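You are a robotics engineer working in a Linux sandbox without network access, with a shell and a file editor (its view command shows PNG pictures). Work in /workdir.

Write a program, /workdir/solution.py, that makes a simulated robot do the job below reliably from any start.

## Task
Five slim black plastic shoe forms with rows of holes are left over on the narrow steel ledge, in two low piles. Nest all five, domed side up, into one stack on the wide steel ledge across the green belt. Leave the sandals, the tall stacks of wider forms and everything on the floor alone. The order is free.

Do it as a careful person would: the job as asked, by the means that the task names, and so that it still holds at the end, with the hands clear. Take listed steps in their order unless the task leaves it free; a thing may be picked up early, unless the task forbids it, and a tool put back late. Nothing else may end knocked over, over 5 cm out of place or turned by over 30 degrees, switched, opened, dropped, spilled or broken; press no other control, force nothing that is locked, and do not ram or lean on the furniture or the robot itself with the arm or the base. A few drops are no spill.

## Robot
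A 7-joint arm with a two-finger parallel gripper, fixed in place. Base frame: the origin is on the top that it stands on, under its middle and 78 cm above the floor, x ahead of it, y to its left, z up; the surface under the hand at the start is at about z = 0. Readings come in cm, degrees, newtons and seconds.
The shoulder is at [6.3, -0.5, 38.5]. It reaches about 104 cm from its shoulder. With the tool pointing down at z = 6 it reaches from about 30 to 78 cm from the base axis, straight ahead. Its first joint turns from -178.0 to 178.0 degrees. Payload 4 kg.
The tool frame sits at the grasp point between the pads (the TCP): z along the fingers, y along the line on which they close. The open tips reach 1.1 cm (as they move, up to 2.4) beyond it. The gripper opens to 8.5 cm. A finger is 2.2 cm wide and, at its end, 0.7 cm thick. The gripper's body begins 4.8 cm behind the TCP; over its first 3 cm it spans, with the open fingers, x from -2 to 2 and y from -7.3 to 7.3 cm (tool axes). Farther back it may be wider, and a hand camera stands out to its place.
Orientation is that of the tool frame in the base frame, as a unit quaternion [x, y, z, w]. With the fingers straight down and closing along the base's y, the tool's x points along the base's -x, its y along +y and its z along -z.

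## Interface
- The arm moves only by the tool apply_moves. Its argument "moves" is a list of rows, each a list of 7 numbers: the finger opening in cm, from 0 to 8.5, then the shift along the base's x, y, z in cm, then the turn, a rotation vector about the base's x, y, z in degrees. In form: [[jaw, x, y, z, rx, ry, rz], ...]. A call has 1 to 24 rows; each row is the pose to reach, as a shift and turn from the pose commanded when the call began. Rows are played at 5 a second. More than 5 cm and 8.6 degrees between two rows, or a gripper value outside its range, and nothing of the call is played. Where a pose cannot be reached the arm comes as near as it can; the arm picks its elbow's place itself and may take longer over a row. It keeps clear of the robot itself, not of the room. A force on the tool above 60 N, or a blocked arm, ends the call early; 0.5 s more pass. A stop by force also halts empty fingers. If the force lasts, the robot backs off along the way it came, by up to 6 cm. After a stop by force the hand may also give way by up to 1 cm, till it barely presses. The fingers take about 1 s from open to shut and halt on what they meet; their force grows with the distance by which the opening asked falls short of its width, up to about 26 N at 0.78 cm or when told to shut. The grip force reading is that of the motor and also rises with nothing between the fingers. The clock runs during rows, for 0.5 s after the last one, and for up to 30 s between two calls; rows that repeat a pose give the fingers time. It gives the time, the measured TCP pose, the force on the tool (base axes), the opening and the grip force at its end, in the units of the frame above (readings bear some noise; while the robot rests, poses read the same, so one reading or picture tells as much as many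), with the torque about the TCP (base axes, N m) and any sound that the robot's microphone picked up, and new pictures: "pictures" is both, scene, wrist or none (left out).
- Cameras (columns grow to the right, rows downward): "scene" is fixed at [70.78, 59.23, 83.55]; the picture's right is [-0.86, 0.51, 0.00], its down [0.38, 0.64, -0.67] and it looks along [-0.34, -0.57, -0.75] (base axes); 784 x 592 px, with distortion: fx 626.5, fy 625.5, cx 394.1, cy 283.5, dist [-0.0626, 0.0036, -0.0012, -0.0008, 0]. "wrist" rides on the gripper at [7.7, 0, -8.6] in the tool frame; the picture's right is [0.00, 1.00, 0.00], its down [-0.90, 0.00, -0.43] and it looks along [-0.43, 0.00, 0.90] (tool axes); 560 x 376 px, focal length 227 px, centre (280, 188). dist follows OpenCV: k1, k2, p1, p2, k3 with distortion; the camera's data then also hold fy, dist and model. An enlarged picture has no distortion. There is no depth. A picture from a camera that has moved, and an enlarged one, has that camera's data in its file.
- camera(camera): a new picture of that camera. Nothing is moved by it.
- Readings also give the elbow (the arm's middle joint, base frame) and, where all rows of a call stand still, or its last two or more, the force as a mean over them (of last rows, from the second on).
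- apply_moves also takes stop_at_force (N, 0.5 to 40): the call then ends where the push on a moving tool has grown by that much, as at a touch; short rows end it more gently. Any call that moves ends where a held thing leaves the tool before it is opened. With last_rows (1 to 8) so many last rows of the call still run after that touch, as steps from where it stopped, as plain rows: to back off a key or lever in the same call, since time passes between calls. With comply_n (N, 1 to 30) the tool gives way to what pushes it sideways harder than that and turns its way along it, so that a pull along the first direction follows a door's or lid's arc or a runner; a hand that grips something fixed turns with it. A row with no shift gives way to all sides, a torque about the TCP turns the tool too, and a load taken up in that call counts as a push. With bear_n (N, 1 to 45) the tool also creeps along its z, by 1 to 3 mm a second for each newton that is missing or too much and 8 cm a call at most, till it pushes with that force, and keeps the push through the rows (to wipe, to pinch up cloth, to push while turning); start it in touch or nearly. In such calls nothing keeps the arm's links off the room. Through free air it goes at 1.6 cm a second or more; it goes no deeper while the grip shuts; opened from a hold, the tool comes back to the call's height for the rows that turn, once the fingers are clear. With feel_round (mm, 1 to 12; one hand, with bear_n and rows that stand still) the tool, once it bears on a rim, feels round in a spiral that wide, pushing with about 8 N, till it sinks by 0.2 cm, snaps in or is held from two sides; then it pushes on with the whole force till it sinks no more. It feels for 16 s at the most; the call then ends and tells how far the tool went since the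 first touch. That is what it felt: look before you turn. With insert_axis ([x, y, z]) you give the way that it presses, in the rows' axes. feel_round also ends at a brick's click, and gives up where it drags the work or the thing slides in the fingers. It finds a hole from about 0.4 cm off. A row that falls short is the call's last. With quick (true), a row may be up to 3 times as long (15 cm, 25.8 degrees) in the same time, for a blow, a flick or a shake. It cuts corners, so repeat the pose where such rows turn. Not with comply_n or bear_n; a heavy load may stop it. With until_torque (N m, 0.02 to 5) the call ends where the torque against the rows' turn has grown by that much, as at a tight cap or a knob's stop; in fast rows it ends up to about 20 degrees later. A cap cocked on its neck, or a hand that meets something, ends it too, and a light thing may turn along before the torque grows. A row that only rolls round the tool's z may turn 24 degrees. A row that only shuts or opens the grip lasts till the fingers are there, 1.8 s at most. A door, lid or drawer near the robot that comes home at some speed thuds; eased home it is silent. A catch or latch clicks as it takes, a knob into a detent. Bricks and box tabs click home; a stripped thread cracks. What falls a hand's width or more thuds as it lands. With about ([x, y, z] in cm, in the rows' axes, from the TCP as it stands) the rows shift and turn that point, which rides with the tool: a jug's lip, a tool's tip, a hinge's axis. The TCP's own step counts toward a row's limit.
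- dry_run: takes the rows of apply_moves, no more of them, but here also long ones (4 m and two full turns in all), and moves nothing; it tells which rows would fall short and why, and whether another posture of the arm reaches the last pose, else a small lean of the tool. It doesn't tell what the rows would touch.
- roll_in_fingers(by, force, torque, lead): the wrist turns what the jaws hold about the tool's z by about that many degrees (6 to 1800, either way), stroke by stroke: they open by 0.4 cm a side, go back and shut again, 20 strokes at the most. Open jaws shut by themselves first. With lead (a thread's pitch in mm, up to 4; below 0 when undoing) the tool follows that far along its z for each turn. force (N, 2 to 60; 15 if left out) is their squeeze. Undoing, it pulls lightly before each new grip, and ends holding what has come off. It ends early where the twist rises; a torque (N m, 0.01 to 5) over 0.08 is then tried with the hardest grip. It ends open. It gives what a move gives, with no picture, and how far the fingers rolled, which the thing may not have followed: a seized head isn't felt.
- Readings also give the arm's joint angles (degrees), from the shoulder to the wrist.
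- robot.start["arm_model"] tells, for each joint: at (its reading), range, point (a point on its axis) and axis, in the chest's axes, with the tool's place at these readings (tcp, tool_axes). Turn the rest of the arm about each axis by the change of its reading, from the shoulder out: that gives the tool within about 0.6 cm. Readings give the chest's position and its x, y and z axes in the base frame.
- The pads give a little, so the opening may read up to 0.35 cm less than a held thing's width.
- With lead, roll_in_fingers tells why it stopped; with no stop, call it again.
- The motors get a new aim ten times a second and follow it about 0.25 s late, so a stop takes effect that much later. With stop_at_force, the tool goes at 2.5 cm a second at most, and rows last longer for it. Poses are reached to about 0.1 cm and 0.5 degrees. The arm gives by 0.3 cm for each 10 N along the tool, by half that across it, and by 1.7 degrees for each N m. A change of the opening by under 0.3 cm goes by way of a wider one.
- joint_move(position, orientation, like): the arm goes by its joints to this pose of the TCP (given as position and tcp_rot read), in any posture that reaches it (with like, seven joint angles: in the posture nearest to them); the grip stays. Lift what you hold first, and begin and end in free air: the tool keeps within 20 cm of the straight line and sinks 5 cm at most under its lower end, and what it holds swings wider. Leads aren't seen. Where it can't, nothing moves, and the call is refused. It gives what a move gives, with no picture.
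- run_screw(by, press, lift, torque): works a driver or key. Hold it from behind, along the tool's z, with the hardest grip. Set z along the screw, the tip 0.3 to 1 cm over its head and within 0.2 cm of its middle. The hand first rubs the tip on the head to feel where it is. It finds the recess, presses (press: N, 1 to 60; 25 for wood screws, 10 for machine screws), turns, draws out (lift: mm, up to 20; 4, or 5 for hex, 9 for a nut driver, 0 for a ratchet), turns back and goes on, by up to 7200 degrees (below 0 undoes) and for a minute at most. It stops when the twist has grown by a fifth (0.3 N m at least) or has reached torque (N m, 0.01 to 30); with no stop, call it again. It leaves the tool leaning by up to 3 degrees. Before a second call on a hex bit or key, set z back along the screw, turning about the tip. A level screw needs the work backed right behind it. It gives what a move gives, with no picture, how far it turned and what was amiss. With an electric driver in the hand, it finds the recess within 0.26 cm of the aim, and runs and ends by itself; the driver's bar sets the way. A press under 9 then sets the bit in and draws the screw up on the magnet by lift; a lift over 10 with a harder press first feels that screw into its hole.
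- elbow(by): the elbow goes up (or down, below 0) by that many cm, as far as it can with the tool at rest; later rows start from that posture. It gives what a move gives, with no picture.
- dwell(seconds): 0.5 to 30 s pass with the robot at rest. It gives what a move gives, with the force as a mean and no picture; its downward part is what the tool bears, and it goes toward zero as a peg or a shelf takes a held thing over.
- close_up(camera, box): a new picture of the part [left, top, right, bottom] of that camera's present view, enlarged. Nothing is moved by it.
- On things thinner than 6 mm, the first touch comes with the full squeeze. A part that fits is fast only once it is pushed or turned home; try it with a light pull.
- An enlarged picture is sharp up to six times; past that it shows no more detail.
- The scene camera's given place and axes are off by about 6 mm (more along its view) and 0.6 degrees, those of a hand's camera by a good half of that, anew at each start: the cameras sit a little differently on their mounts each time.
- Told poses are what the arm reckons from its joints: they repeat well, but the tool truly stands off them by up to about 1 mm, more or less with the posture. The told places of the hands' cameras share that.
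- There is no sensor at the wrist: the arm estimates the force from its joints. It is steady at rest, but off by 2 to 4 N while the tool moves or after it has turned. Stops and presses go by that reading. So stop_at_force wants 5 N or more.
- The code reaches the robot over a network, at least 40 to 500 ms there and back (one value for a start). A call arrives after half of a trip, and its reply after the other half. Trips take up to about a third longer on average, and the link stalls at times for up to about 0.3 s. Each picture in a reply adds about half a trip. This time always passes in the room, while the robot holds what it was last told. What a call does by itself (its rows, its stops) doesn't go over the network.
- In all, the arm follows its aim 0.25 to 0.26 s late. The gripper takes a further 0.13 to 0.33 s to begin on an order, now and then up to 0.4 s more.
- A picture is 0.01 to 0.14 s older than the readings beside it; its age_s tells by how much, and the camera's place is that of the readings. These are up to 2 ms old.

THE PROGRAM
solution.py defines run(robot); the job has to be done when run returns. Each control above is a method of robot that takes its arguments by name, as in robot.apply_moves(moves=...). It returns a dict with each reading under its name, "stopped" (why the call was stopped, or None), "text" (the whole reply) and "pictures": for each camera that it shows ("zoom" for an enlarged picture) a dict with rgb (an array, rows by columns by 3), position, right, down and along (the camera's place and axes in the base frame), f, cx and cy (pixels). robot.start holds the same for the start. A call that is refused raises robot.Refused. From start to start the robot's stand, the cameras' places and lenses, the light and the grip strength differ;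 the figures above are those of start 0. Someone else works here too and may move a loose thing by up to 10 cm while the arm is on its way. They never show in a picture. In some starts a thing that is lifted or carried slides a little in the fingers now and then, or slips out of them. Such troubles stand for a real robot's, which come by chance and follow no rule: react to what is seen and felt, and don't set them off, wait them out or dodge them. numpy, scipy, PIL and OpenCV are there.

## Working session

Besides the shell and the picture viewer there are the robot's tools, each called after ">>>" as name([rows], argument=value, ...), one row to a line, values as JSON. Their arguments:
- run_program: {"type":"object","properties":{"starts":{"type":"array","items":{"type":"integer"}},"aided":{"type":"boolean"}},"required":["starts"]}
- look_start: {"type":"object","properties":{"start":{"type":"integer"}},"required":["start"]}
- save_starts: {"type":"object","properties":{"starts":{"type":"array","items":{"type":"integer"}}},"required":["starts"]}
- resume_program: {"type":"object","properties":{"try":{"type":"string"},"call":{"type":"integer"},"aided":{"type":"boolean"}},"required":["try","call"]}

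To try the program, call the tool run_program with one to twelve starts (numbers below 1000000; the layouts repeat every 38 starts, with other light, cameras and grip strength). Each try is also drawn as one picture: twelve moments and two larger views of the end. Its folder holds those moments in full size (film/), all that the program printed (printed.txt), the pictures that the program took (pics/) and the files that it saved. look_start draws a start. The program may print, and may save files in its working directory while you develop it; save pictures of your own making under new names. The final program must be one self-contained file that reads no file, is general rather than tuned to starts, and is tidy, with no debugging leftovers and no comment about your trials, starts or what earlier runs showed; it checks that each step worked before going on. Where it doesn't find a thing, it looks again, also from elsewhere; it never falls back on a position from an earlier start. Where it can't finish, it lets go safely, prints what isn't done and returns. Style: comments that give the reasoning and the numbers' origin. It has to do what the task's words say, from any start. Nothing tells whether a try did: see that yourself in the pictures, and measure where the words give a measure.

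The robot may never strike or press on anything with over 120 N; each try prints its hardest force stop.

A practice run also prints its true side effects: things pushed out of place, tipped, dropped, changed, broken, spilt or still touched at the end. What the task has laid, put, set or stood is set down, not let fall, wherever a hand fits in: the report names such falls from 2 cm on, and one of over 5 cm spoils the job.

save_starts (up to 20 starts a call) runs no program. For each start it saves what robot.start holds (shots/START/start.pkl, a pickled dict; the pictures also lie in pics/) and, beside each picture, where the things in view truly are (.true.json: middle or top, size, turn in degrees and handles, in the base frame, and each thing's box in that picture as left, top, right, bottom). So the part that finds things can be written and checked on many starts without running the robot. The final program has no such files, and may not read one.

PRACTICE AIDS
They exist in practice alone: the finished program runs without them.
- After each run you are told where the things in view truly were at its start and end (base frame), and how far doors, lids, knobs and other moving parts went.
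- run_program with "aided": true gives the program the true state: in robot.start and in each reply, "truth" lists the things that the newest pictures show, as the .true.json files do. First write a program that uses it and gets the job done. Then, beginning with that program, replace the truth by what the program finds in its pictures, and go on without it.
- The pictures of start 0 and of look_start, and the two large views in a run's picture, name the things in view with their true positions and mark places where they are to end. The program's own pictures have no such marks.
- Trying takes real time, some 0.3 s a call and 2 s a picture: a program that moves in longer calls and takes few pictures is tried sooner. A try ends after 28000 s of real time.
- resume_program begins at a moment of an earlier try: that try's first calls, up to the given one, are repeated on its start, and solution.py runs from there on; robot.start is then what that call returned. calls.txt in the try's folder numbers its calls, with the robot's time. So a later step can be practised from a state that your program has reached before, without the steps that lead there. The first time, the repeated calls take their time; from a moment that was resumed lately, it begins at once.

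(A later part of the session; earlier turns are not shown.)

>>> run_program(starts=[0,2,4,5,15,16,17,18], aided=true)

```text
start 0: the program ran to its end; ended at 91 s after 25 calls; force stops 0; side effects: none; picture: runs/010_start0/film.png
truly, at the start (base frame, cm): slim shoe form middle [74.1, -1.7, 3.6], turned 33.0 degrees; slim shoe form middle [74.1, -1.7, 2.9], turned 33.0 degrees; slim shoe form middle [74.0, -1.7, 2.3], turned 33.0 degrees; slim shoe form middle [60.1, -18.5, 3.0], turned 92.0 degrees; slim shoe form middle [60.0, -18.5, 2.3], turned 92.0 degrees; sandal strap middle [54.7, 14.1, 5.7], turned to -0.0 degrees (shut 0.0, open 125.0); sandal strap middle [64.6, 22.4, 5.7], turned to -0.0 degrees (shut 0.0, open 125.0); sandal middle [56.3, 12.9, 3.5], turned 43.0 degrees; sandal strap middle [42.0, -1.4, 5.7], turned to -0.0 degrees (shut 0.0, open 125.0); sandal middle [65.3, 20.5, 3.5], turned 28.0 degrees; sandal middle [43.5, -2.6, 3.5], turned 43.0 degrees; sandal strap middle [35.3, -9.6, 5.7], turned to -0.0 degrees (shut 0.0, open 125.0)
truly, at the end (base frame, cm): slim shoe form middle [84.4, -1.8, 2.3], turned 13.0 degrees; slim shoe form middle [74.1, -1.7, 2.9], turned 33.0 degrees; slim shoe form middle [74.0, -1.7, 2.3], turned 33.0 degrees; slim shoe form middle [60.1, -18.5, 3.0], turned 92.0 degrees; slim shoe form middle [60.0, -18.5, 2.3], turned 92.0 degrees; sandal strap middle [64.6, 22.4, 5.7], turned to -0.0 degrees (shut 0.0, open 125.0); sandal strap middle [54.7, 14.1, 5.7], turned to -0.0 degrees (shut 0.0, open 125.0); sandal middle [65.3, 20.5, 3.5], turned 28.0 degrees
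truly, parts that move: sandal strap turns from 0 (shut) to 125 (open) degrees: -0 at the start, -0 to -0 on the way, -0 at the end; sandal strap turns from 0 (shut) to 125 (open) degrees: -0 at the start, -0 to -0 on the way, -0 at the end; sandal strap turns from 0 (shut) to 125 (open) degrees: -0 at the start, -0 to -0 on the way, -0 at the end; sandal strap turns from 0 (shut) to 125 (open) degrees: -0 at the start, -0 to -0 on the way, -0 at the end; sandal strap turns from 0 (shut) to 125 (open) degrees: -0 at the start, -0 to -0 on the way, -0 at the end; sandal strap turns from 0 (shut) to 125 (open) degrees: -0 at the start, -0 to -0 on the way, -0 at the end; sandal strap turns from 0 (shut) to 125 (open) degrees: -0 at the start, -0 to -0 on the way, -0 at the end
Not done: a form lies out of the arm's reach
calls 25 {'pick': 1, 'sort_out': 1} lost 1

start 2: the program ran to its end; ended at 407 s after 143 calls; force stops 0; side effects: none; picture: runs/010_start2/film.png
truly, at the start (base frame, cm): slim shoe form middle [77.6, 1.8, 3.6], turned 33.0 degrees; wide steel ledge top [8.8, 12.4, 0.0], turned 45.0 degrees; slim shoe form middle [77.6, 1.9, 2.9], turned 33.0 degrees; slim shoe form middle [77.6, 1.9, 2.3], turned 33.0 degrees; slim shoe form middle [63.6, -14.9, 3.0], turned 92.0 degrees; slim shoe form middle [63.6, -14.9, 2.3], turned 92.0 degrees; wide shoe form middle [50.6, -25.2, 14.0], turned 46.0 degrees; wide shoe form middle [50.7, -25.3, 13.4], turned 46.0 degrees; wide shoe form middle [50.7, -25.4, 12.8], turned 46.0 degrees; wide shoe form middle [50.8, -25.4, 12.2], turned 46.0 degrees; wide shoe form middle [50.8, -25.5, 11.6], turned 46.0 degrees; wide shoe form middle [50.9, -25.5, 11.0], turned 46.0 degrees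; wide shoe form middle [51.0, -25.6, 10.5], turned 46.0 degrees; wide shoe form middle [51.0, -25.7, 9.9], turned 46.0 degrees; wide shoe form middle [51.1, -25.7, 9.3], turned 46.0 degrees; wide shoe form middle [51.2, -25.8, 8.7], turned 46.0 degrees
truly, at the end (base frame, cm): slim shoe form middle [44.0, 47.6, 2.3], turned 141.0 degrees; wide steel ledge top [8.8, 12.4, 0.0], turned 45.0 degrees; slim shoe form middle [43.8, 47.4, 2.9], turned 141.0 degrees; slim shoe form middle [43.8, 47.4, 3.5], turned 141.0 degrees; slim shoe form middle [43.8, 47.3, 4.1], turned 141.0 degrees; slim shoe form middle [43.8, 47.4, 4.7], turned 141.0 degrees
truly, parts that move: sandal strap turns from 0 (shut) to 125 (open) degrees: -0 at the start, -0 to -0 on the way, -0 at the end; sandal strap turns from 0 (shut) to 125 (open) degrees: -0 at the start, -0 to -0 on the way, -0 at the end; sandal strap turns from 0 (shut) to 125 (open) degrees: -0 at the start, -0 to -0 on the way, -0 at the end; sandal strap turns from 0 (shut) to 125 (open) degrees: -0 at the start, -0 to -0 on the way, -0 at the end; sandal strap turns from 0 (shut) to 125 (open) degrees: -0 at the start, -0 to -0 on the way, -0 at the end; sandal strap turns from 0 (shut) to 125 (open) degrees: -0 at the start, -0 to -0 on the way, -0 at the end; sandal strap turns from 0 (shut) to 125 (open) degrees: -0 at the start, -0 to -0 on the way, -0 at the end
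Not done: not all five forms are in the stack
calls 143 {'pick': 9, 'sort_out': 6} lost 4

start 4: the program ran to its end; ended at 269 s after 88 calls; force stops 0; side effects: none; picture: runs/010_start4/film.png
truly, at the start (base frame, cm): slim shoe form middle [42.6, 40.6, 3.6], turned -147.0 degrees; wide steel ledge top [111.4, 30.1, 0.0], turned -135.0 degrees; slim shoe form middle [42.6, 40.6, 2.9], turned -147.0 degrees; slim shoe form middle [42.6, 40.5, 2.3], turned -147.0 degrees; slim shoe form middle [56.6, 57.3, 3.0], turned -88.0 degrees; slim shoe form middle [56.6, 57.3, 2.3], turned -88.0 degrees; sandal strap middle [52.1, 16.5, 5.7], turned to -0.0 degrees (shut 0.0, open 125.0); sandal strap middle [62.0, 24.8, 5.7], turned to -0.0 degrees (shut 0.0, open 125.0); sandal middle [51.3, 18.4, 3.5], turned -152.0 degrees; sandal middle [60.4, 26.0, 3.5], turned -137.0 degrees
truly, at the end (base frame, cm): slim shoe form middle [64.0, -17.7, 2.3], turned 71.0 degrees; wide steel ledge top [111.4, 30.1, 0.0], turned -135.0 degrees; slim shoe form middle [63.9, -17.7, 2.9], turned 71.0 degrees; slim shoe form middle [63.9, -17.7, 3.5], turned 71.0 degrees; slim shoe form middle [63.8, -17.7, 4.1], turned 71.0 degrees; slim shoe form middle [63.7, -17.6, 4.7], turned 71.0 degrees; sandal strap middle [52.1, 16.5, 5.7], turned to -0.0 degrees (shut 0.0, open 125.0); sandal middle [51.3, 18.4, 3.5], turned -152.0 degrees; sandal strap middle [62.0, 24.8, 5.7], turned to -0.0 degrees (shut 0.0, open 125.0); sandal strap middle [32.3, -5.2, 5.7], turned to -0.0 degrees (shut 0.0, open 125.0); sandal middle [60.4, 26.0, 3.5], turned -137.0 degrees; sandal middle [30.6, -4.2, 3.5], turned -131.0 degrees
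truly, parts that move: sandal strap turns from 0 (shut) to 125 (open) degrees: -0 at the start, -0 to -0 on the way, -0 at the end; sandal strap turns from 0 (shut) to 125 (open) degrees: -0 at the start, -0 to -0 on the way, -0 at the end; sandal strap turns from 0 (shut) to 125 (open) degrees: -0 at the start, -0 to -0 on the way, -0 at the end; emergency stop slides from 0 (shut) to 8 (open) mm: 0 at the start, 0 to 0 on the way, 0 at the end; direction switch turns from 0 (shut) to 90 (open) degrees: 0 at the start, 0 to 0 on the way, 0 at the end; speed dial turns from 0 (shut) to 100 (open) degrees: 50 at the start, 50 to 50 on the way, 50 at the end; stop button slides from 0 (shut) to 5 (open) mm: -0 at the start, -0 to -0 on the way, -0 at the end; main switch turns from 0 (shut) to 90 (open) degrees: 90 at the start, 90 to 90 on the way, 90 at the end
Done: five forms are nested on the wide ledge.
calls 88 {'pick': 5, 'sort_out': 1} lost 0

start 5: the program ran to its end; ended at 815 s after 231 calls; force stops 0; side effects: none; picture: runs/010_start5/film.png
truly, at the start (base frame, cm): slim shoe form middle [77.6, 1.8, 3.6], turned 33.0 degrees; wide steel ledge top [8.8, 12.4, 0.0], turned 45.0 degrees; slim shoe form middle [77.6, 1.9, 2.9], turned 33.0 degrees; slim shoe form middle [77.6, 1.9, 2.3], turned 33.0 degrees; slim shoe form middle [63.6, -14.9, 3.0], turned 92.0 degrees; slim shoe form middle [63.6, -14.9, 2.3], turned 92.0 degrees; sandal strap middle [45.5, 2.1, 5.7], turned to -0.0 degrees (shut 0.0, open 125.0); sandal strap middle [58.3, 17.7, 5.7], turned to -0.0 degrees (shut 0.0, open 125.0); sandal middle [47.1, 0.9, 3.5], turned 43.0 degrees; sandal strap middle [38.9, -6.1, 5.7], turned to -0.0 degrees (shut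 0.0, open 125.0); sandal middle [59.8, 16.5, 3.5], turned 43.0 degrees; sandal strap middle [68.2, 25.9, 5.7], turned to -0.0 degrees (shut 0.0, open 125.0); sandal middle [39.5, -7.9, 3.5], turned 26.0 degrees; sandal middle [68.9, 24.1, 3.5], turned 28.0 degrees
truly, at the end (base frame, cm): slim shoe form middle [43.9, 47.0, 2.3], turned 139.0 degrees; wide steel ledge top [8.8, 12.4, 0.0], turned 45.0 degrees; slim shoe form middle [86.4, 15.8, 2.3], turned 85.0 degrees; slim shoe form middle [43.9, 47.0, 2.9], turned 139.0 degrees; slim shoe form middle [43.9, 47.0, 3.5], turned 139.0 degrees; slim shoe form middle [60.1, -5.8, 2.3], turned -137.0 degrees; sandal strap middle [58.3, 17.7, 5.7], turned to -0.0 degrees (shut 0.0, open 125.0); sandal strap middle [45.5, 2.1, 5.7], turned to -0.0 degrees (shut 0.0, open 125.0); sandal middle [59.8, 16.5, 3.5], turned 43.0 degrees; sandal middle [47.1, 0.9, 3.5], turned 43.0 degrees; sandal strap middle [68.2, 25.9, 5.7], turned to -0.0 degrees (shut 0.0, open 125.0); sandal middle [68.9, 24.1, 3.5], turned 28.0 degrees; sandal strap middle [38.9, -6.1, 5.7], turned to -0.0 degrees (shut 0.0, open 125.0); sandal middle [39.5, -7.9, 3.5], turned 26.0 degrees; wide shoe form middle [50.6, -25.2, 14.0], turned 46.0 degrees; wide shoe form middle [50.7, -25.3, 13.4], turned 46.0 degrees
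truly, parts that move: sandal strap turns from 0 (shut) to 125 (open) degrees: -0 at the start, -0 to -0 on the way, -0 at the end; sandal strap turns from 0 (shut) to 125 (open) degrees: -0 at the start, -0 to -0 on the way, -0 at the end; sandal strap turns from 0 (shut) to 125 (open) degrees: -0 at the start, -0 to -0 on the way, -0 at the end; sandal strap turns from 0 (shut) to 125 (open) degrees: -0 at the start, -0 to -0 on the way, -0 at the end; sandal strap turns from 0 (shut) to 125 (open) degrees: -0 at the start, -0 to -0 on the way, -0 at the end; sandal strap turns from 0 (shut) to 125 (open) degrees: -0 at the start, -0 to -0 on the way, -0 at the end; sandal strap turns from 0 (shut) to 125 (open) degrees: -0 at the start, -0 to -0 on the way, -0 at the end; sandal strap turns from 0 (shut) to 125 (open) degrees: -0 at the start, -0 to -0 on the way, -0 at the end
Not done: not all five forms are in the stack
calls 231 {'pick': 20, 'sort_out': 17} lost 2

start 15: the program ran to its end; ended at 382 s after 130 calls; force stops 0; side effects: none; picture: runs/010_start15/film.png
truly, at the start (base frame, cm): slim shoe form middle [74.1, -1.7, 3.6], turned 33.0 degrees; wide steel ledge top [5.3, 8.8, 0.0], turned 45.0 degrees; slim shoe form middle [74.1, -1.7, 2.9], turned 33.0 degrees; slim shoe form middle [74.0, -1.7, 2.3], turned 33.0 degrees; slim shoe form middle [60.1, -18.5, 3.0], turned 92.0 degrees; slim shoe form middle [60.0, -18.5, 2.3], turned 92.0 degrees; wide shoe form middle [40.8, -36.4, 13.4], turned 45.0 degrees; wide shoe form middle [47.1, -28.8, 14.0], turned 46.0 degrees; wide shoe form middle [40.8, -36.5, 12.8], turned 45.0 degrees; wide shoe form middle [47.1, -28.8, 13.4], turned 46.0 degrees; wide shoe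 form middle [40.9, -36.5, 12.2], turned 45.0 degrees; wide shoe form middle [47.2, -28.9, 12.8], turned 46.0 degrees; wide shoe form middle [41.0, -36.6, 11.6], turned 45.0 degrees; wide shoe form middle [47.2, -28.9, 12.2], turned 46.0 degrees; wide shoe form middle [41.0, -36.6, 11.1], turned 45.0 degrees; wide shoe form middle [47.3, -29.0, 11.6], turned 46.0 degrees
truly, at the end (base frame, cm): slim shoe form middle [44.7, 47.4, 2.3], turned 139.0 degrees; wide steel ledge top [5.3, 8.8, 0.0], turned 45.0 degrees; slim shoe form middle [44.5, 47.2, 2.9], turned 139.0 degrees; slim shoe form middle [44.5, 47.2, 3.5], turned 139.0 degrees; slim shoe form middle [44.5, 47.2, 4.1], turned 139.0 degrees; slim shoe form middle [44.6, 47.2, 4.7], turned 139.0 degrees
truly, parts that move: sandal strap turns from 0 (shut) to 125 (open) degrees: -0 at the start, -0 to -0 on the way, -0 at the end; sandal strap turns from 0 (shut) to 125 (open) degrees: -0 at the start, -0 to -0 on the way, -0 at the end; sandal strap turns from 0 (shut) to 125 (open) degrees: -0 at the start, -0 to -0 on the way, -0 at the end; sandal strap turns from 0 (shut) to 125 (open) degrees: -0 at the start, -0 to -0 on the way, -0 at the end; sandal strap turns from 0 (shut) to 125 (open) degrees: -0 at the start, -0 to -0 on the way, -0 at the end; sandal strap turns from 0 (shut) to 125 (open) degrees: -0 at the start, -0 to -0 on the way, -0 at the end; sandal strap turns from 0 (shut) to 125 (open) degrees: -0 at the start, -0 to -0 on the way, -0 at the end
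Done: five forms are nested on the wide ledge.
calls 130 {'pick': 8, 'sort_out': 4} lost 3

start 16: the program ran to its end; ended at 290 s after 90 calls; force stops 0; side effects: none; picture: runs/010_start16/film.png
truly, at the start (base frame, cm): slim shoe form middle [42.6, 40.6, 3.6], turned -147.0 degrees; slim shoe form middle [42.6, 40.6, 2.9], turned -147.0 degrees; slim shoe form middle [42.6, 40.5, 2.3], turned -147.0 degrees; slim shoe form middle [56.6, 57.3, 3.0], turned -88.0 degrees; slim shoe form middle [56.6, 57.3, 2.3], turned -88.0 degrees
truly, at the end (base frame, cm): slim shoe form middle [65.0, -17.7, 2.3], turned 73.0 degrees; slim shoe form middle [64.9, -17.6, 2.9], turned 73.0 degrees; slim shoe form middle [64.8, -17.6, 3.5], turned 73.0 degrees; slim shoe form middle [64.8, -17.6, 4.1], turned 73.0 degrees; slim shoe form middle [64.8, -17.6, 4.7], turned 73.0 degrees; sandal strap middle [52.1, 16.5, 5.7], turned to -0.0 degrees (shut 0.0, open 125.0); sandal middle [51.3, 18.4, 3.5], turned -152.0 degrees; sandal strap middle [62.0, 24.8, 5.7], turned to -0.0 degrees (shut 0.0, open 125.0); sandal middle [60.4, 26.0, 3.5], turned -137.0 degrees; sandal strap middle [32.3, -5.2, 5.7], turned to -0.0 degrees (shut 0.0, open 125.0); sandal middle [30.6, -4.2, 3.5], turned -131.0 degrees
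truly, parts that move: sandal strap turns from 0 (shut) to 125 (open) degrees: -0 at the start, -0 to -0 on the way, -0 at the end; sandal strap turns from 0 (shut) to 125 (open) degrees: -0 at the start, -0 to -0 on the way, -0 at the end; emergency stop slides from 0 (shut) to 8 (open) mm: 0 at the start, 0 to 0 on the way, 0 at the end; direction switch turns from 0 (shut) to 90 (open) degrees: 0 at the start, 0 to 0 on the way, 0 at the end; speed dial turns from 0 (shut) to 100 (open) degrees: 50 at the start, 50 to 50 on the way, 50 at the end; stop button slides from 0 (shut) to 5 (open) mm: -0 at the start, -0 to -0 on the way, -0 at the end; main switch turns from 0 (shut) to 90 (open) degrees: 90 at the start, 90 to 90 on the way, 90 at the end; sandal strap turns from 0 (shut) to 125 (open) degrees: -0 at the start, -0 to -0 on the way, -0 at the end
Done: five forms are nested on the wide ledge.
calls 90 {'pick': 5, 'sort_out': 1} lost 0

start 17: the program ran to its end; ended at 141 s after 43 calls; force stops 0; side effects: none; picture: runs/010_start17/film.png
truly, at the start (base frame, cm): slim shoe form middle [77.6, 1.8, 3.6], turned 33.0 degrees; slim shoe form middle [77.6, 1.9, 2.9], turned 33.0 degrees; slim shoe form middle [77.6, 1.9, 2.3], turned 33.0 degrees; slim shoe form middle [63.6, -14.9, 3.0], turned 92.0 degrees; slim shoe form middle [63.6, -14.9, 2.3], turned 92.0 degrees; wide shoe form middle [50.6, -25.2, 14.0], turned 46.0 degrees; wide shoe form middle [50.7, -25.3, 13.4], turned 46.0 degrees; wide shoe form middle [50.7, -25.4, 12.8], turned 46.0 degrees; wide shoe form middle [50.8, -25.4, 12.2], turned 46.0 degrees; wide shoe form middle [50.8, -25.5, 11.6], turned 46.0 degrees; wide shoe form middle [50.9,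 -25.5, 11.0], turned 46.0 degrees; wide shoe form middle [51.0, -25.6, 10.5], turned 46.0 degrees; wide shoe form middle [51.0, -25.7, 9.9], turned 46.0 degrees; wide shoe form middle [51.1, -25.7, 9.3], turned 46.0 degrees; wide shoe form middle [51.2, -25.8, 8.7], turned 46.0 degrees; wide shoe form middle [44.3, -32.9, 13.4], turned 45.0 degrees
truly, at the end (base frame, cm): slim shoe form middle [43.0, 46.6, 2.3], turned 144.0 degrees; slim shoe form middle [42.9, 46.5, 2.9], turned 144.0 degrees; slim shoe form middle [85.7, 6.3, 2.3], turned 37.0 degrees; slim shoe form middle [63.6, -14.9, 3.0], turned 92.0 degrees; slim shoe form middle [63.6, -14.9, 2.3], turned 92.0 degrees; sandal middle [59.8, 16.4, 3.5], turned 43.0 degrees; sandal middle [68.9, 24.1, 3.5], turned 28.0 degrees; sandal strap middle [58.3, 17.7, 5.7], turned to -0.0 degrees (shut 0.0, open 125.0); sandal strap middle [68.2, 25.9, 5.7], turned to -0.0 degrees (shut 0.0, open 125.0); sandal middle [47.1, 0.9, 3.5], turned 43.0 degrees; sandal strap middle [45.5, 2.1, 5.7], turned to -0.0 degrees (shut 0.0, open 125.0); wide shoe form middle [51.3, -25.9, 8.1], turned 46.0 degrees; wide shoe form middle [51.3, -25.9, 7.6], turned 46.0 degrees; wide shoe form middle [51.2, -25.8, 8.7], turned 46.0 degrees; wide shoe form middle [51.4, -26.0, 7.0], turned 46.0 degrees; wide shoe form middle [51.1, -25.7, 9.3], turned 46.0 degrees
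truly, parts that move: sandal strap turns from 0 (shut) to 125 (open) degrees: -0 at the start, -0 to -0 on the way, -0 at the end; sandal strap turns from 0 (shut) to 125 (open) degrees: -0 at the start, -0 to -0 on the way, -0 at the end; sandal strap turns from 0 (shut) to 125 (open) degrees: -0 at the start, -0 to -0 on the way, -0 at the end; sandal strap turns from 0 (shut) to 125 (open) degrees: -0 at the start, -0 to -0 on the way, -0 at the end; sandal strap turns from 0 (shut) to 125 (open) degrees: -0 at the start, -0 to -0 on the way, -0 at the end; sandal strap turns from 0 (shut) to 125 (open) degrees: -0 at the start, -0 to -0 on the way, -0 at the end; sandal strap turns from 0 (shut) to 125 (open) degrees: -0 at the start, -0 to -0 on the way, -0 at the end
Not done: a form lies out of the arm's reach
calls 43 {'pick': 2} lost 0

start 18: the program ran to its end; ended at 260 s after 87 calls; force stops 0; side effects: none; picture: runs/010_start18/film.png
truly, at the start (base frame, cm): slim shoe form middle [74.1, -1.7, 3.6], turned 33.0 degrees; wide steel ledge top [5.3, 8.8, 0.0], turned 45.0 degrees; slim shoe form middle [74.1, -1.7, 2.9], turned 33.0 degrees; slim shoe form middle [74.0, -1.7, 2.3], turned 33.0 degrees; slim shoe form middle [60.1, -18.5, 3.0], turned 92.0 degrees; slim shoe form middle [60.0, -18.5, 2.3], turned 92.0 degrees; wide shoe form middle [40.8, -36.4, 13.4], turned 45.0 degrees; wide shoe form middle [40.8, -36.5, 12.8], turned 45.0 degrees; wide shoe form middle [40.9, -36.5, 12.2], turned 45.0 degrees; wide shoe form middle [41.0, -36.6, 11.6], turned 45.0 degrees; wide shoe form middle [41.0, -36.6, 11.1], turned 45.0 degrees; wide shoe form middle [47.1, -28.8, 14.0], turned 46.0 degrees; wide shoe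 form middle [41.1, -36.7, 10.5], turned 45.0 degrees; wide shoe form middle [47.1, -28.8, 13.4], turned 46.0 degrees; wide shoe form middle [41.2, -36.8, 9.9], turned 45.0 degrees; wide shoe form middle [47.2, -28.9, 12.8], turned 46.0 degrees
truly, at the end (base frame, cm): slim shoe form middle [44.5, 49.3, 2.3], turned 142.0 degrees; slim shoe form middle [44.4, 49.2, 2.9], turned 142.0 degrees; slim shoe form middle [44.4, 49.1, 3.5], turned 142.0 degrees; slim shoe form middle [43.9, 48.5, 4.1], turned 142.0 degrees; slim shoe form middle [80.1, 28.9, 2.0], turned 109.0 degrees; sandal strap middle [84.4, 44.1, 5.7], turned to -0.0 degrees (shut 0.0, open 125.0); sandal strap middle [64.6, 22.4, 5.7], turned to -0.0 degrees (shut 0.0, open 125.0); sandal middle [86.1, 43.1, 3.5], turned 49.0 degrees; sandal middle [65.3, 20.5, 3.5], turned 28.0 degrees; sandal strap middle [93.5, 52.6, 5.7], turned to -0.0 degrees (shut 0.0, open 125.0); sandal middle [94.7, 51.0, 3.5], turned 42.0 degrees; sandal strap middle [54.7, 14.1, 5.7], turned to -0.0 degrees (shut 0.0, open 125.0); sandal middle [56.3, 12.9, 3.5], turned 43.0 degrees
truly, parts that move: sandal strap turns from 0 (shut) to 125 (open) degrees: -0 at the start, -0 to -0 on the way, -0 at the end; sandal strap turns from 0 (shut) to 125 (open) degrees: -0 at the start, -0 to -0 on the way, -0 at the end; sandal strap turns from 0 (shut) to 125 (open) degrees: -0 at the start, -0 to -0 on the way, -0 at the end; sandal strap turns from 0 (shut) to 125 (open) degrees: -0 at the start, -0 to -0 on the way, -0 at the end; sandal strap turns from 0 (shut) to 125 (open) degrees: -0 at the start, -0 to -0 on the way, -0 at the end; sandal strap turns from 0 (shut) to 125 (open) degrees: -0 at the start, -0 to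 -0 on the way, -0 at the end; sandal strap turns from 0 (shut) to 125 (open) degrees: -0 at the start, -0 to -0 on the way, -0 at the end
Not done: not all five forms are in the stack
calls 87 {'pick': 5, 'sort_out': 2} lost 1
```

```bash
cd /workdir; cat > dev/lg.py <<'E'
import sys,re
run=sys.argv[1]; a=int(sys.argv[2]) if len(sys.argv)>2 else 0; b=int(sys.argv[3]) if len(sys.argv)>3 else 9999
full=len(sys.argv)>4
n=0; last=None
for l in open(f'/workdir/runs/{run}/log.txt'):
    l=l.rstrip(); m=re.match(r'\s+#(\d+)',l)
    if m: n=int(m.group(1))
    if not a<=n<=b: continue
    if m:
        l=re.sub(r' el\[[^\]]*\]| f\[[^\]]*\]','',l.strip()); l=re.sub(r'stopped in row (\d+): the force on.*?(aske?d? |ask )',r'TOUCH\1 ',l)
        t=re.findall(r'\([^()]* t-?\d+\)',l); l=re.sub(r'\s*\([^()]* t-?\d+\)','',l)
        new=[x for x in t if x not in (last or [])]
        if t: last=t
        if full or new or 'stopped' in l: print(' ',l[:130],' '.join(new))
    elif full or re.match(r'< (sort_out|pick|measure|find)',l) or 'None |' in l and 'close_look' in l or 'False' in l or not l[:1] in '<>':
        print(l[:230] if not full else l.split('|')[0][:150] if not l.startswith('< sort') else l[:230])
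E
python3 dev/lg.py 010_start2; echo; python3 dev/lg.py 010_start18 45
```

```text
  #1 apply22 t5.0 p[38.11, -38.28, 48.02] w8.53 J7 5 PIC (77.6,1.8,3.6 y33 t0) (77.6,1.9,2.9 y33 t0) (77.6,1.9,2.3 y33 t0) (63.6,-14.9,3.0 y92 t0) (63.6,-14.9,2.3 y92 t0)
< measure None | [P(63.7,-15.0,-0.0 h-178 t0 n2.49 s0.99)] mount [-0.08  0.16  0.37 -0.14  0.07 -0.04]
< measure None | [P(63.7,-15.0,-0.0 h-178 t0 n2.49 s0.99) P(77.7,1.8,0.0 h123 t0 n3.39 s1.00)] mount [-0.08  0.17  0.48 -0.16 -0.   -0.05]
< pick P(-1.9,-0.0,1.1 h-180 t177 n1.00 s0.00) | [P(63.7,-15.0,-0.0 h-178 t0 n2.49 s0.99) P(77.6,1.8,0.0 h123 t0 n2.29 s0.00)]
  #22 apply11 t76.4 p[44.11, 48.43, 1.59] w7.43 J7 -0 stopped in row 10: the force on the tool changed by as much as was ask 
  #24 apply3 t79.3 p[44.13, 48.44, 8.51] w8.53 J7 -0 PIC (42.9,47.0,2.3 y142 t0)
< pick P(-1.8,0.0,1.0 h-180 t177 n1.00 s0.00) | [P(63.7,-15.0,-0.0 h-178 t0 n2.49 s0.99) P(43.0,47.0,0.0 h-128 t0 n1.39 s0.96) P(77.6,1.9,0.0 h123 t0 n1.31 s0.00)]
  #32 apply22 t105.5 p[58.42, 43.14, 3.39] w0.23 J7 4 stopped in row 17: the held thing left the tool; the commanded pose is 
< carry False | [P(63.7,-15.0,-0.0 h-178 t0 n2.49 s0.99) P(43.0,47.0,0.0 h-128 t0 n1.39 s0.96) P(77.6,1.9,0.0 h123 t0 n1.31 s0.00)]
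  #34 apply22 t113.0 p[65.42, 34.62, 21.94] w8.53 J7 -71 PIC (63.8,47.7,2.3 y132 t3)
< sort_out None | [P(63.7,-15.0,-0.0 h-178 t0 n2.49 s0.99) P(77.6,1.9,0.0 h123 t0 n1.31 s0.00) P(43.0,47.0,0.0 h-128 t0 n1.14 s0.99) P(63.8,47.7,0.0 h-138 t0 n1.33 s0.98)]
< pick P(-2.0,-0.0,1.1 h-180 t170 n1.00 s0.00) | [P(63.7,-15.0,-0.0 h-178 t0 n2.49 s0.99) P(77.6,1.9,0.0 h123 t0 n1.31 s0.00) P(43.0,47.0,0.0 h-128 t0 n1.14 s0.99) P(63.8,47.7,0.0 h-139 t0 n0.57 s0.00)]
  #45 apply4 t142.4 p[37.94, 40.57, 4.08] w7.25 J7 4 PIC (36.9,39.0,4.6 y143 t3)
  #47 apply12 t146.4 p[44.37, 48.66, 2.53] w7.25 J7 3 stopped in row 8: the force on the tool changed by as much as was aske 
  #49 apply3 t149.4 p[44.02, 48.41, 8.76] w8.53 J7 2 PIC (43.2,47.1,2.3 y142 t0) (43.2,47.1,2.9 y142 t0)
< close_look None | [P(63.7,-15.0,-0.0 h-178 t0 n2.49 s0.99) P(77.6,1.9,0.0 h123 t0 n1.31 s0.00) P(63.8,47.7,0.0 h-139 t0 n0.57 s0.00) P(43.3,47.0,0.0 h-128 t0 n2.34 s0.96)]
< sort_out None | [P(63.7,-15.0,-0.0 h-178 t0 n2.49 s0.99) P(77.6,1.9,0.0 h123 t0 n1.31 s0.00) P(43.3,47.0,0.0 h-128 t0 n2.34 s0.96)]
  #61 apply8 t187.6 p[78.67, 0.43, 1.17] w8.53 J7 -54 stopped in row 7: the force on the tool changed by as much as was aske 
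< pick P(-1.9,0.0,1.3 h-180 t177 n1.00 s0.00) | [P(63.7,-15.0,-0.0 h-178 t0 n2.49 s0.99) P(43.3,47.0,0.0 h-128 t0 n2.34 s0.96)]
  #65 apply22 t197.8 p[64.99, 47.13, 4.7] w4.47 J7 2 stopped in row 10: the held thing left the tool; the commanded pose is 
< carry False | [P(63.7,-15.0,-0.0 h-178 t0 n2.49 s0.99) P(43.3,47.0,0.0 h-128 t0 n2.34 s0.96)]
  #67 apply20 t204.5 p[69.73, 36.94, 22.0] w8.53 J7 -70 PIC (65.9,47.9,2.3 y128 t3)
< sort_out None | [P(63.7,-15.0,-0.0 h-178 t0 n2.49 s0.99) P(43.3,47.0,0.0 h-128 t0 n2.34 s0.96) P(65.9,47.9,0.0 h-143 t0 n1.34 s0.99)]
  #75 apply8 t226.5 p[67.37, 49.01, 1.27] w8.53 J7 1 stopped in row 6: the force on the tool changed by as much as was aske 
< pick P(-2.2,0.0,1.1 h-180 t167 n1.00 s0.00) | [P(63.7,-15.0,-0.0 h-178 t0 n2.49 s0.99) P(43.3,47.0,0.0 h-128 t0 n2.34 s0.96)]
  #80 apply5 t236.5 p[38.22, 40.56, 4.88] w7.20 J7 4 PIC (37.2,39.0,5.3 y143 t3)
  #82 apply15 t240.7 p[44.64, 48.73, 3.19] w7.20 J7 4 stopped in row 9: the force on the tool changed by as much as was aske 
  #84 apply3 t243.8 p[44.32, 48.46, 9.49] w8.48 J7 2 PIC (43.5,47.2,2.3 y142 t0) (43.5,47.1,2.9 y142 t0) (43.5,47.1,3.5 y142 t0)
< pick P(-1.8,0.0,1.1 h-180 t180 n1.00 s0.00) | [P(43.6,47.1,0.0 h-128 t0 n3.42 s1.00) P(63.7,-15.0,-0.0 h-178 t0 n1.32 s0.00)]
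  #94 apply5 t277.5 p[38.61, 40.65, 5.17] w7.43 J7 8 PIC (37.5,39.2,6.3 y142 t0)
  #96 apply16 t282.0 p[44.83, 48.83, 3.05] w7.43 J7 5 stopped in row 10: the force on the tool changed by as much as was ask 
  #98 apply3 t284.8 p[44.7, 48.65, 10.14] w8.53 J7 5 PIC (43.8,47.5,2.3 y142 t0) (43.6,47.3,2.9 y142 t0) (43.6,47.3,3.5 y142 t0) (43.6,47.3,4.1 y142 t0)
  #104 apply8 t302.5 p[65.45, -14.96, 1.12] w8.53 J7 26 stopped in row 7: the force on the tool changed by as much as was aske 
< pick P(-1.9,0.0,1.3 h180 t180 n1.00 s0.00) | [P(43.9,47.4,0.0 h-128 t0 n4.50 s0.99)]
  #108 apply22 t314.3 p[69.97, 46.03, 5.66] w3.19 J7 3 stopped in row 18: the held thing left the tool; the commanded pose is 
< carry False | [P(43.9,47.4,0.0 h-128 t0 n4.50 s0.99)]
  #110 apply20 t321.2 p[73.27, 34.87, 22.04] w8.53 J7 -68 PIC (71.7,45.0,2.0 y127 t0)
< sort_out None | [P(43.9,47.4,0.0 h-128 t0 n4.50 s0.99) P(71.7,44.9,0.0 h-143 t0 n1.00 s0.89)]
  #118 apply8 t344.2 p[73.23, 45.93, 1.11] w8.53 J7 6 stopped in row 8: the force on the tool changed by as much as was aske 
< pick P(-2.2,-0.0,0.9 h180 t161 n1.00 s0.00) | [P(43.9,47.4,0.0 h-128 t0 n4.50 s0.99)]
  #122 apply3 t353.4 p[36.34, 36.62, 4.06] w5.84 J7 14 stopped in row 3: the held thing left the tool; the commanded pose is 
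< carry False | [P(43.9,47.4,0.0 h-128 t0 n4.50 s0.99)]
  #124 apply21 t360.0 p[44.8, 29.64, 21.94] w8.53 J7 -46 PIC (35.4,35.2,2.3 y144 t0)
< sort_out None | [P(35.5,35.1,0.0 h-126 t0 n1.43 s1.00) P(43.8,47.3,0.0 h-128 t0 n4.32 s0.95)]
  #132 apply8 t382.0 p[36.58, 36.6, 1.11] w8.53 J7 12 stopped in row 6: the force on the tool changed by as much as was aske 
< pick P(-1.8,-0.0,1.4 h180 t180 n1.00 s0.00) | [P(43.8,47.3,0.0 h-128 t0 n4.32 s0.95)]
  #136 apply5 t387.1 p[38.71, 40.86, 6.0] w7.33 J7 8 PIC (37.5,39.4,6.8 y142 t0)
  #138 apply19 t391.4 p[45.02, 48.95, 3.9] w7.33 J7 6 stopped in row 10: the force on the tool changed by as much as was ask 
  #140 apply3 t394.3 p[44.87, 48.63, 10.73] w8.53 J7 6 PIC (44.0,47.6,2.3 y141 t0) (43.8,47.4,2.9 y141 t0) (43.8,47.4,3.5 y141 t0) (43.8,47.3,4.1 y141 t0) (43.8,47.4,4.7 y141 t0)
< sort_out None | []

  #45 apply9 t136.1 p[75.23, -3.05, 1.07] w8.53 J7 -52 stopped in row 7: the force on the tool changed by as much as was aske 
< pick P(-1.8,-0.0,1.4 h-180 t180 n1.00 s0.00) | [P(60.1,-18.5,0.0 h-178 t0 n2.29 s0.98) P(42.7,46.3,0.0 h-126 t0 n2.36 s0.93)]
  #51 apply5 t152.0 p[37.83, 39.68, 4.83] w7.28 J7 -4 PIC (42.7,46.4,2.3 y145 t0) (42.6,46.3,2.9 y145 t0) (36.7,38.1,5.6 y144 t1) (60.1,-18.5,3.0 y92 t0) (60.0,-18.5,2.3 y92 t0)
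  #53 apply15 t156.6 p[43.9, 48.05, 2.77] w7.28 J7 -2 stopped in row 10: the force on the tool changed by as much as was ask 
  #55 apply3 t159.3 p[43.69, 47.7, 9.46] w8.53 J7 -2 PIC (42.8,46.5,2.3 y145 t0) (42.8,46.4,2.9 y145 t0) (42.8,46.5,3.5 y145 t0)
< pick P(-1.9,-0.0,1.1 h-180 t180 n1.00 s0.00) | [P(42.8,46.5,0.0 h-125 t0 n3.36 s1.00) P(60.1,-18.4,0.0 h-178 t0 n1.26 s0.00)]
  #65 apply5 t194.6 p[38.03, 39.81, 5.13] w6.73 J7 3 PIC (39.2,40.1,4.8 y144 t20)
  #67 apply16 t197.7 p[44.08, 48.23, 5.08] w6.73 J7 3 stopped in row 3: the force on the tool changed by as much as was aske 
  #69 apply3 t200.5 p[43.79, 47.84, 10.19] w8.53 J7 3 PIC (44.5,49.3,2.3 y142 t0) (44.4,49.2,2.9 y142 t0) (44.4,49.1,3.5 y142 t0) (43.9,48.5,4.1 y142 t2)
< sort_out None | [P(60.1,-18.4,0.0 h-178 t0 n1.26 s0.00)]
  #79 apply9 t234.4 p[61.91, -18.39, 1.06] w8.53 J7 26 stopped in row 7: the force on the tool changed by as much as was aske 
< pick P(-1.9,0.0,1.4 h-180 t180 n1.00 s0.00) | []
  #83 apply22 t245.4 p[78.53, 31.3, 5.7] w3.69 J7 2 stopped in row 11: the held thing left the tool; the commanded pose is 
< carry False | []
  #85 apply20 t252.6 p[79.22, 19.68, 21.93] w8.53 J7 -69 PIC (80.1,28.9,2.0 y109 t0)
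< sort_out None | []
```

```bash
cd /workdir; python3 dev/lg.py 010_start5 0 110; echo; python3 dev/lg.py 010_start5 100 111 f; echo;  python3 dev/lg.py 010_start17 30 50 f; python3 dev/lg.py 010_start0 18 30 f
```

```text
  #1 apply22 t5.1 p[38.14, 38.31, 48.02] w8.52 J7 -5 PIC (77.6,1.8,3.6 y33 t0) (77.6,1.9,2.9 y33 t0) (77.6,1.9,2.3 y33 t0) (63.6,-14.9,3.0 y92 t0) (63.6,-14.9,2.3 y92 t0)
< measure None | [P(63.5,-14.8,0.0 h-178 t0 n2.25 s0.99)] mount [ 0.27 -0.01 -0.36  0.01  0.14  0.02]
< measure None | [P(63.5,-14.8,0.0 h-178 t0 n2.25 s0.99) P(77.5,1.9,0.0 h123 t0 n2.93 s1.00)] mount [ 0.17  0.01 -0.07 -0.02  0.12 -0.  ]
< pick P(-1.8,-0.0,1.0 h180 t177 n1.00 s0.00) | [P(63.5,-14.8,0.0 h-178 t0 n2.25 s0.99) P(77.5,2.0,0.0 h123 t0 n1.71 s0.00)]
  #21 apply11 t83.5 p[44.1, 47.39, 1.6] w7.40 J7 -3 stopped in row 10: the force on the tool changed by as much as was ask 
  #23 apply3 t87.1 p[44.08, 47.39, 8.48] w8.52 J7 -3 PIC (43.6,46.3,2.3 y139 t0) (86.4,15.8,2.3 y85 t0) (77.5,1.9,2.3 y33 t0)
  #30 apply9 t108.5 p[78.4, 0.41, 1.14] w8.52 J7 -56 stopped in row 7: the force on the tool changed by as much as was aske 
< pick P(-1.9,0.0,1.5 h-180 t177 n1.00 s0.00) | [P(63.5,-14.8,0.0 h-178 t0 n2.25 s0.99) P(43.5,46.4,0.0 h-131 t0 n1.00 s0.97)]
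  #35 apply4 t122.5 p[38.12, 40.13, 4.26] w7.28 J7 -9 PIC (37.0,38.8,5.0 y140 t0)
  #37 apply13 t127.5 p[44.91, 48.03, 2.24] w7.28 J7 -7 stopped in row 10: the force on the tool changed by as much as was ask 
  #39 apply3 t131.0 p[44.64, 47.69, 8.65] w8.52 J7 -6 PIC (43.8,46.7,2.3 y139 t0) (43.8,46.7,2.9 y139 t0)
< pick P(-1.9,-0.0,1.1 h-180 t180 n1.00 s0.00) | [P(43.7,46.8,0.0 h-131 t0 n1.92 s0.95) P(63.5,-14.8,0.0 h-178 t0 n0.90 s0.00)]
  #48 apply6 t162.1 p[38.29, 40.65, 4.15] w7.44 J7 1 PIC (37.2,39.3,5.5 y140 t1)
  #50 apply13 t167.4 p[45.02, 48.38, 2.16] w7.44 J7 1 stopped in row 10: the force on the tool changed by as much as was ask 
  #52 apply3 t170.9 p[44.82, 48.09, 9.22] w8.52 J7 1 PIC (43.9,47.0,2.3 y139 t0) (43.9,47.0,2.9 y139 t0) (43.9,47.0,3.5 y139 t0)
  #58 apply9 t189.7 p[65.37, -14.77, 1.09] w8.52 J7 29 stopped in row 7: the force on the tool changed by as much as was aske 
< pick P(-1.9,-0.0,1.6 h-180 t180 n1.00 s0.00) | [P(43.8,47.1,0.0 h-131 t0 n2.94 s1.00)]
  #61 apply22 t195.2 p[67.67, -6.29, 3.77] w0.00 J7 22 stopped in row 7: the held thing left the tool; the commanded pose is 
< carry False | [P(43.8,47.1,0.0 h-131 t0 n2.94 s1.00)]
  #64 apply1 t204.5 p[66.58, -17.2, 21.91] w8.52 J7 -56 PIC (61.4,-9.4,2.3 y140 t0)
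< sort_out None | [P(43.8,47.1,0.0 h-131 t0 n2.94 s1.00) P(61.3,-9.3,0.0 h-130 t0 n1.00 s0.95)]
  #72 apply8 t232.5 p[62.55, -7.99, 1.1] w8.52 J7 66 stopped in row 6: the force on the tool changed by as much as was aske 
< pick P(-1.8,-0.0,1.5 h-180 t180 n1.00 s0.00) | [P(43.8,47.1,0.0 h-131 t0 n2.94 s1.00)]
  #75 apply22 t238.4 p[65.94, -5.58, 4.58] w0.00 J7 55 stopped in row 10: the held thing left the tool; the commanded pose is 
< carry False | [P(43.8,47.1,0.0 h-131 t0 n2.94 s1.00)]
  #78 apply5 t248.2 p[64.91, -16.56, 22.05] w8.52 J7 -54 PIC (59.9,-5.7,2.3 y-137 t0)
< sort_out None | [P(43.8,47.1,0.0 h-131 t0 n2.94 s1.00) P(59.8,-5.6,0.0 h-47 t0 n1.04 s0.87)]
  #86 apply14 t275.7 p[58.69, -4.38, 6.9] w8.52 J7 130 stopped in row 5: the force on the tool changed by as much as was aske 
< pick None | [P(43.8,47.1,0.0 h-131 t0 n2.94 s1.00) P(59.8,-5.6,0.0 h-47 t0 n1.00 s0.86)]
< sort_out None | [P(43.8,47.1,0.0 h-131 t0 n2.94 s1.00) P(59.8,-5.6,0.0 h-47 t0 n1.22 s0.88)]
  #96 apply14 t312.7 p[58.65, -4.4, 6.92] w8.52 J7 133 stopped in row 5: the force on the tool changed by as much as was aske 
< pick None | [P(43.8,47.1,0.0 h-131 t0 n2.94 s1.00) P(59.8,-5.7,0.0 h-48 t0 n1.00 s0.88)]
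  #98 apply18 t322.6 p[58.63, -16.61, 21.98] w8.52 J7 -43 PIC (60.0,-5.8,2.3 y-137 t0)
< sort_out None | [P(43.8,47.1,0.0 h-131 t0 n2.94 s1.00) P(59.9,-5.7,0.0 h-48 t0 n1.21 s0.90)]
  #106 apply13 t349.5 p[58.74, -4.33, 6.93] w8.52 J7 136 stopped in row 4: the force on the tool changed by as much as was aske 
< pick None | [P(43.8,47.1,0.0 h-131 t0 n2.94 s1.00) P(59.9,-5.7,0.0 h-48 t0 n1.00 s0.90)]
< sort_out None | [P(43.8,47.1,0.0 h-131 t0 n2.94 s1.00) P(59.9,-5.7,0.0 h-47 t0 n1.22 s0.91)]

  #100 apply17 t331.6 p[61.0, 5.35, 22.02] w8.52 J7 72 PIC (43.9,47.0,2.3 y139 t0) (86.4,15.8,2.3 y85 t0) (43.9,47.0,2.9 y139 t0) (43.9,47.0,3.5 y139 t0) (60.0,-5.8,2.3 y-137 t0)
< sort_out None | [P(43.8,47.1,0.0 h-131 t0 n2.94 s1.00) P(59.9,-5.7,0.0 h-48 t0 n1.21 s0.90)]
< move_one None 
> move_one []
  #101 apply15 t336.2 p[48.97, 11.01, 35.93] w8.52 J7 7 PIC 
  #102 apply9 t339.1 p[56.7, -5.33, 35.92] w8.52 J7 16 PIC 
> close_look [P(59.9,-5.7,0.0 h-48 t0 n1.21 s0.90)]
  #103 apply22 t344.6 p[58.58, -4.31, 24.01] w8.52 J7 136 
  #104 apply5 t346.4 p[58.71, -4.4, 8.45] w8.52 J7 137 PIC 
< close_look P(59.9,-5.7,0.0 h-48 t0 n1.00 s0.90) 
> pick [P(59.9,-5.7,0.0 h-48 t0 n1.00 s0.90)]
  #105 apply1 t347.7 p[58.66, -4.42, 7.94] w8.52 J7 137 
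  #106 apply13 t349.5 p[58.74, -4.33, 6.93] w8.52 J7 136 stopped in row 4: the force on the tool changed by as much as was aske 
< pick None 
> sort_out [[59.9, -5.7, 0.0]]
  #107 apply22 t354.8 p[59.02, -10.57, 23.97] w8.52 J7 48 
  #108 apply18 t359.3 p[58.69, -16.61, 21.96] w8.52 J7 -42 PIC 
  #109 apply17 t363.8 p[60.3, -5.67, 23.21] w8.52 J7 26 PIC 
  #110 apply17 t368.3 p[61.04, 5.16, 22.0] w8.52 J7 74 PIC 
< sort_out None | [P(43.8,47.1,0.0 h-131 t0 n2.94 s1.00) P(59.9,-5.7,0.0 h-47 t0 n1.22 s0.91)]
< move_one None 
> move_one []
  #111 apply14 t372.7 p[48.98, 11.13, 35.93] w8.52 J7 9 PIC 

  #30 apply13 t102.8 p[78.42, 0.43, 1.74] w8.52 J7 -55 
  #31 apply3 t104.5 p[78.44, 0.43, 1.7] w7.44 J7 -55 
< pick P(-1.8,0.0,1.0 h-180 t177 n1.00 s0.00) 
> carry [P(-1.8,0.0,1.0 h-180 t177 n1.00 s0.00) P(34.5,34.9,0.0 h-126 t0 n1.00 s0.00)]
  #32 apply22 t109.7 p[81.96, 34.49, 6.07] w7.44 J7 3 
  #33 apply22 t114.9 p[48.39, 33.82, 3.63] w7.44 J7 6 
  #34 apply9 t117.4 p[35.56, 36.3, 6.76] w7.44 J7 6 
< carry True 
> nest [P(-1.8,0.0,1.0 h-180 t177 n1.00 s0.00) P(42.7,46.2,0.0 h-126 t0 n1.07 s0.97)]
  #35 apply6 t119.3 p[37.85, 39.52, 3.74] w7.44 J7 8 PIC (42.8,46.2,2.3 y144 t0) (36.8,38.2,5.0 y144 t0) (77.6,1.9,2.3 y33 t0) (63.6,-14.9,3.0 y92 t0) (63.6,-14.9,2.3 y92 t0)
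  #36 apply6 t121.4 p[43.89, 47.8, 3.72] w7.44 J7 6 
< nest True 
> set_down []
  #37 apply11 t124.1 p[44.0, 47.91, 1.69] w7.44 J7 6 stopped in row 10: the force on the tool changed by as much as was ask 
  #38 apply3 t125.8 p[43.93, 47.84, 1.67] w8.52 J7 6 
< set_down None 
> close_look [P(42.7,46.2,0.0 h-126 t0 n2.07 s0.00)]
  #39 apply3 t127.2 p[43.71, 47.68, 8.78] w8.52 J7 5 PIC (43.0,46.6,2.3 y144 t0) (42.9,46.5,2.9 y144 t0)
< close_look P(42.9,46.6,0.0 h-126 t0 n2.18 s1.00) 
< move_one None 
> move_one []
  #40 apply17 t131.5 p[75.11, 35.51, 35.88] w8.52 J7 3 PIC 
  #41 apply13 t135.0 p[74.22, 1.84, 35.89] w8.52 J7 7 PIC 
> close_look [P(77.5,1.9,0.0 h123 t0 n1.02 s0.00)]
  #42 apply16 t139.2 p[78.25, 0.68, 8.49] w8.52 J7 -53 PIC (79.0,2.7,2.3 y33 t0)
  #43 apply2 t140.5 p[79.06, 1.64, 8.54] w8.52 J7 -55 PIC (85.7,6.3,2.3 y37 t0)
  #18 apply3 t65.6 p[75.15, -3.22, 2.54] w7.44 J7 -41 
< pick P(-1.8,-0.0,1.0 h-180 t180 n1.00 s0.00) 
> carry [P(-1.8,-0.0,1.0 h-180 t180 n1.00 s0.00) P(44.0,46.0,0.0 h-130 t0 n1.00 s0.00)]
  #19 apply22 t68.4 p[84.01, 8.09, 5.78] w0.16 J7 -16 stopped in row 11: the held thing left the tool; the commanded pose is 
< carry False 
  #20 apply3 t71.1 p[84.07, 7.9, 5.82] w8.53 J7 -17 
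> sort_out [[84.0, 8.1, 5.8]]
  #21 apply17 t75.1 p[81.41, -3.21, 21.92] w8.53 J7 -64 PIC (84.4,-1.8,2.3 y13 t0) (74.1,-1.7,2.9 y33 t0) (74.0,-1.7,2.3 y33 t0) (60.1,-18.5,3.0 y92 t0) (60.0,-18.5,2.3 y92 t0)
  #22 apply16 t79.0 p[84.26, 8.17, 23.16] w8.53 J7 6 PIC 
  #23 apply16 t83.0 p[79.11, 18.59, 22.01] w8.53 J7 77 PIC 
< sort_out None | [P(60.2,-18.5,-0.0 h-178 t0 n2.43 s0.98) P(74.1,-1.7,0.0 h123 t0 n2.30 s1.00) P(84.5,-1.8,0.0 h103 t0 n1.32 s0.91)]
< move_one None 
> move_one []
  #24 apply14 t87.2 p[72.05, 31.61, 35.89] w8.53 J7 14 PIC 
  #25 apply13 t90.5 p[81.22, -1.69, 35.99] w8.53 J7 14 PIC 
> close_look [P(84.5,-1.8,0.0 h103 t0 n1.32 s0.91)]
```

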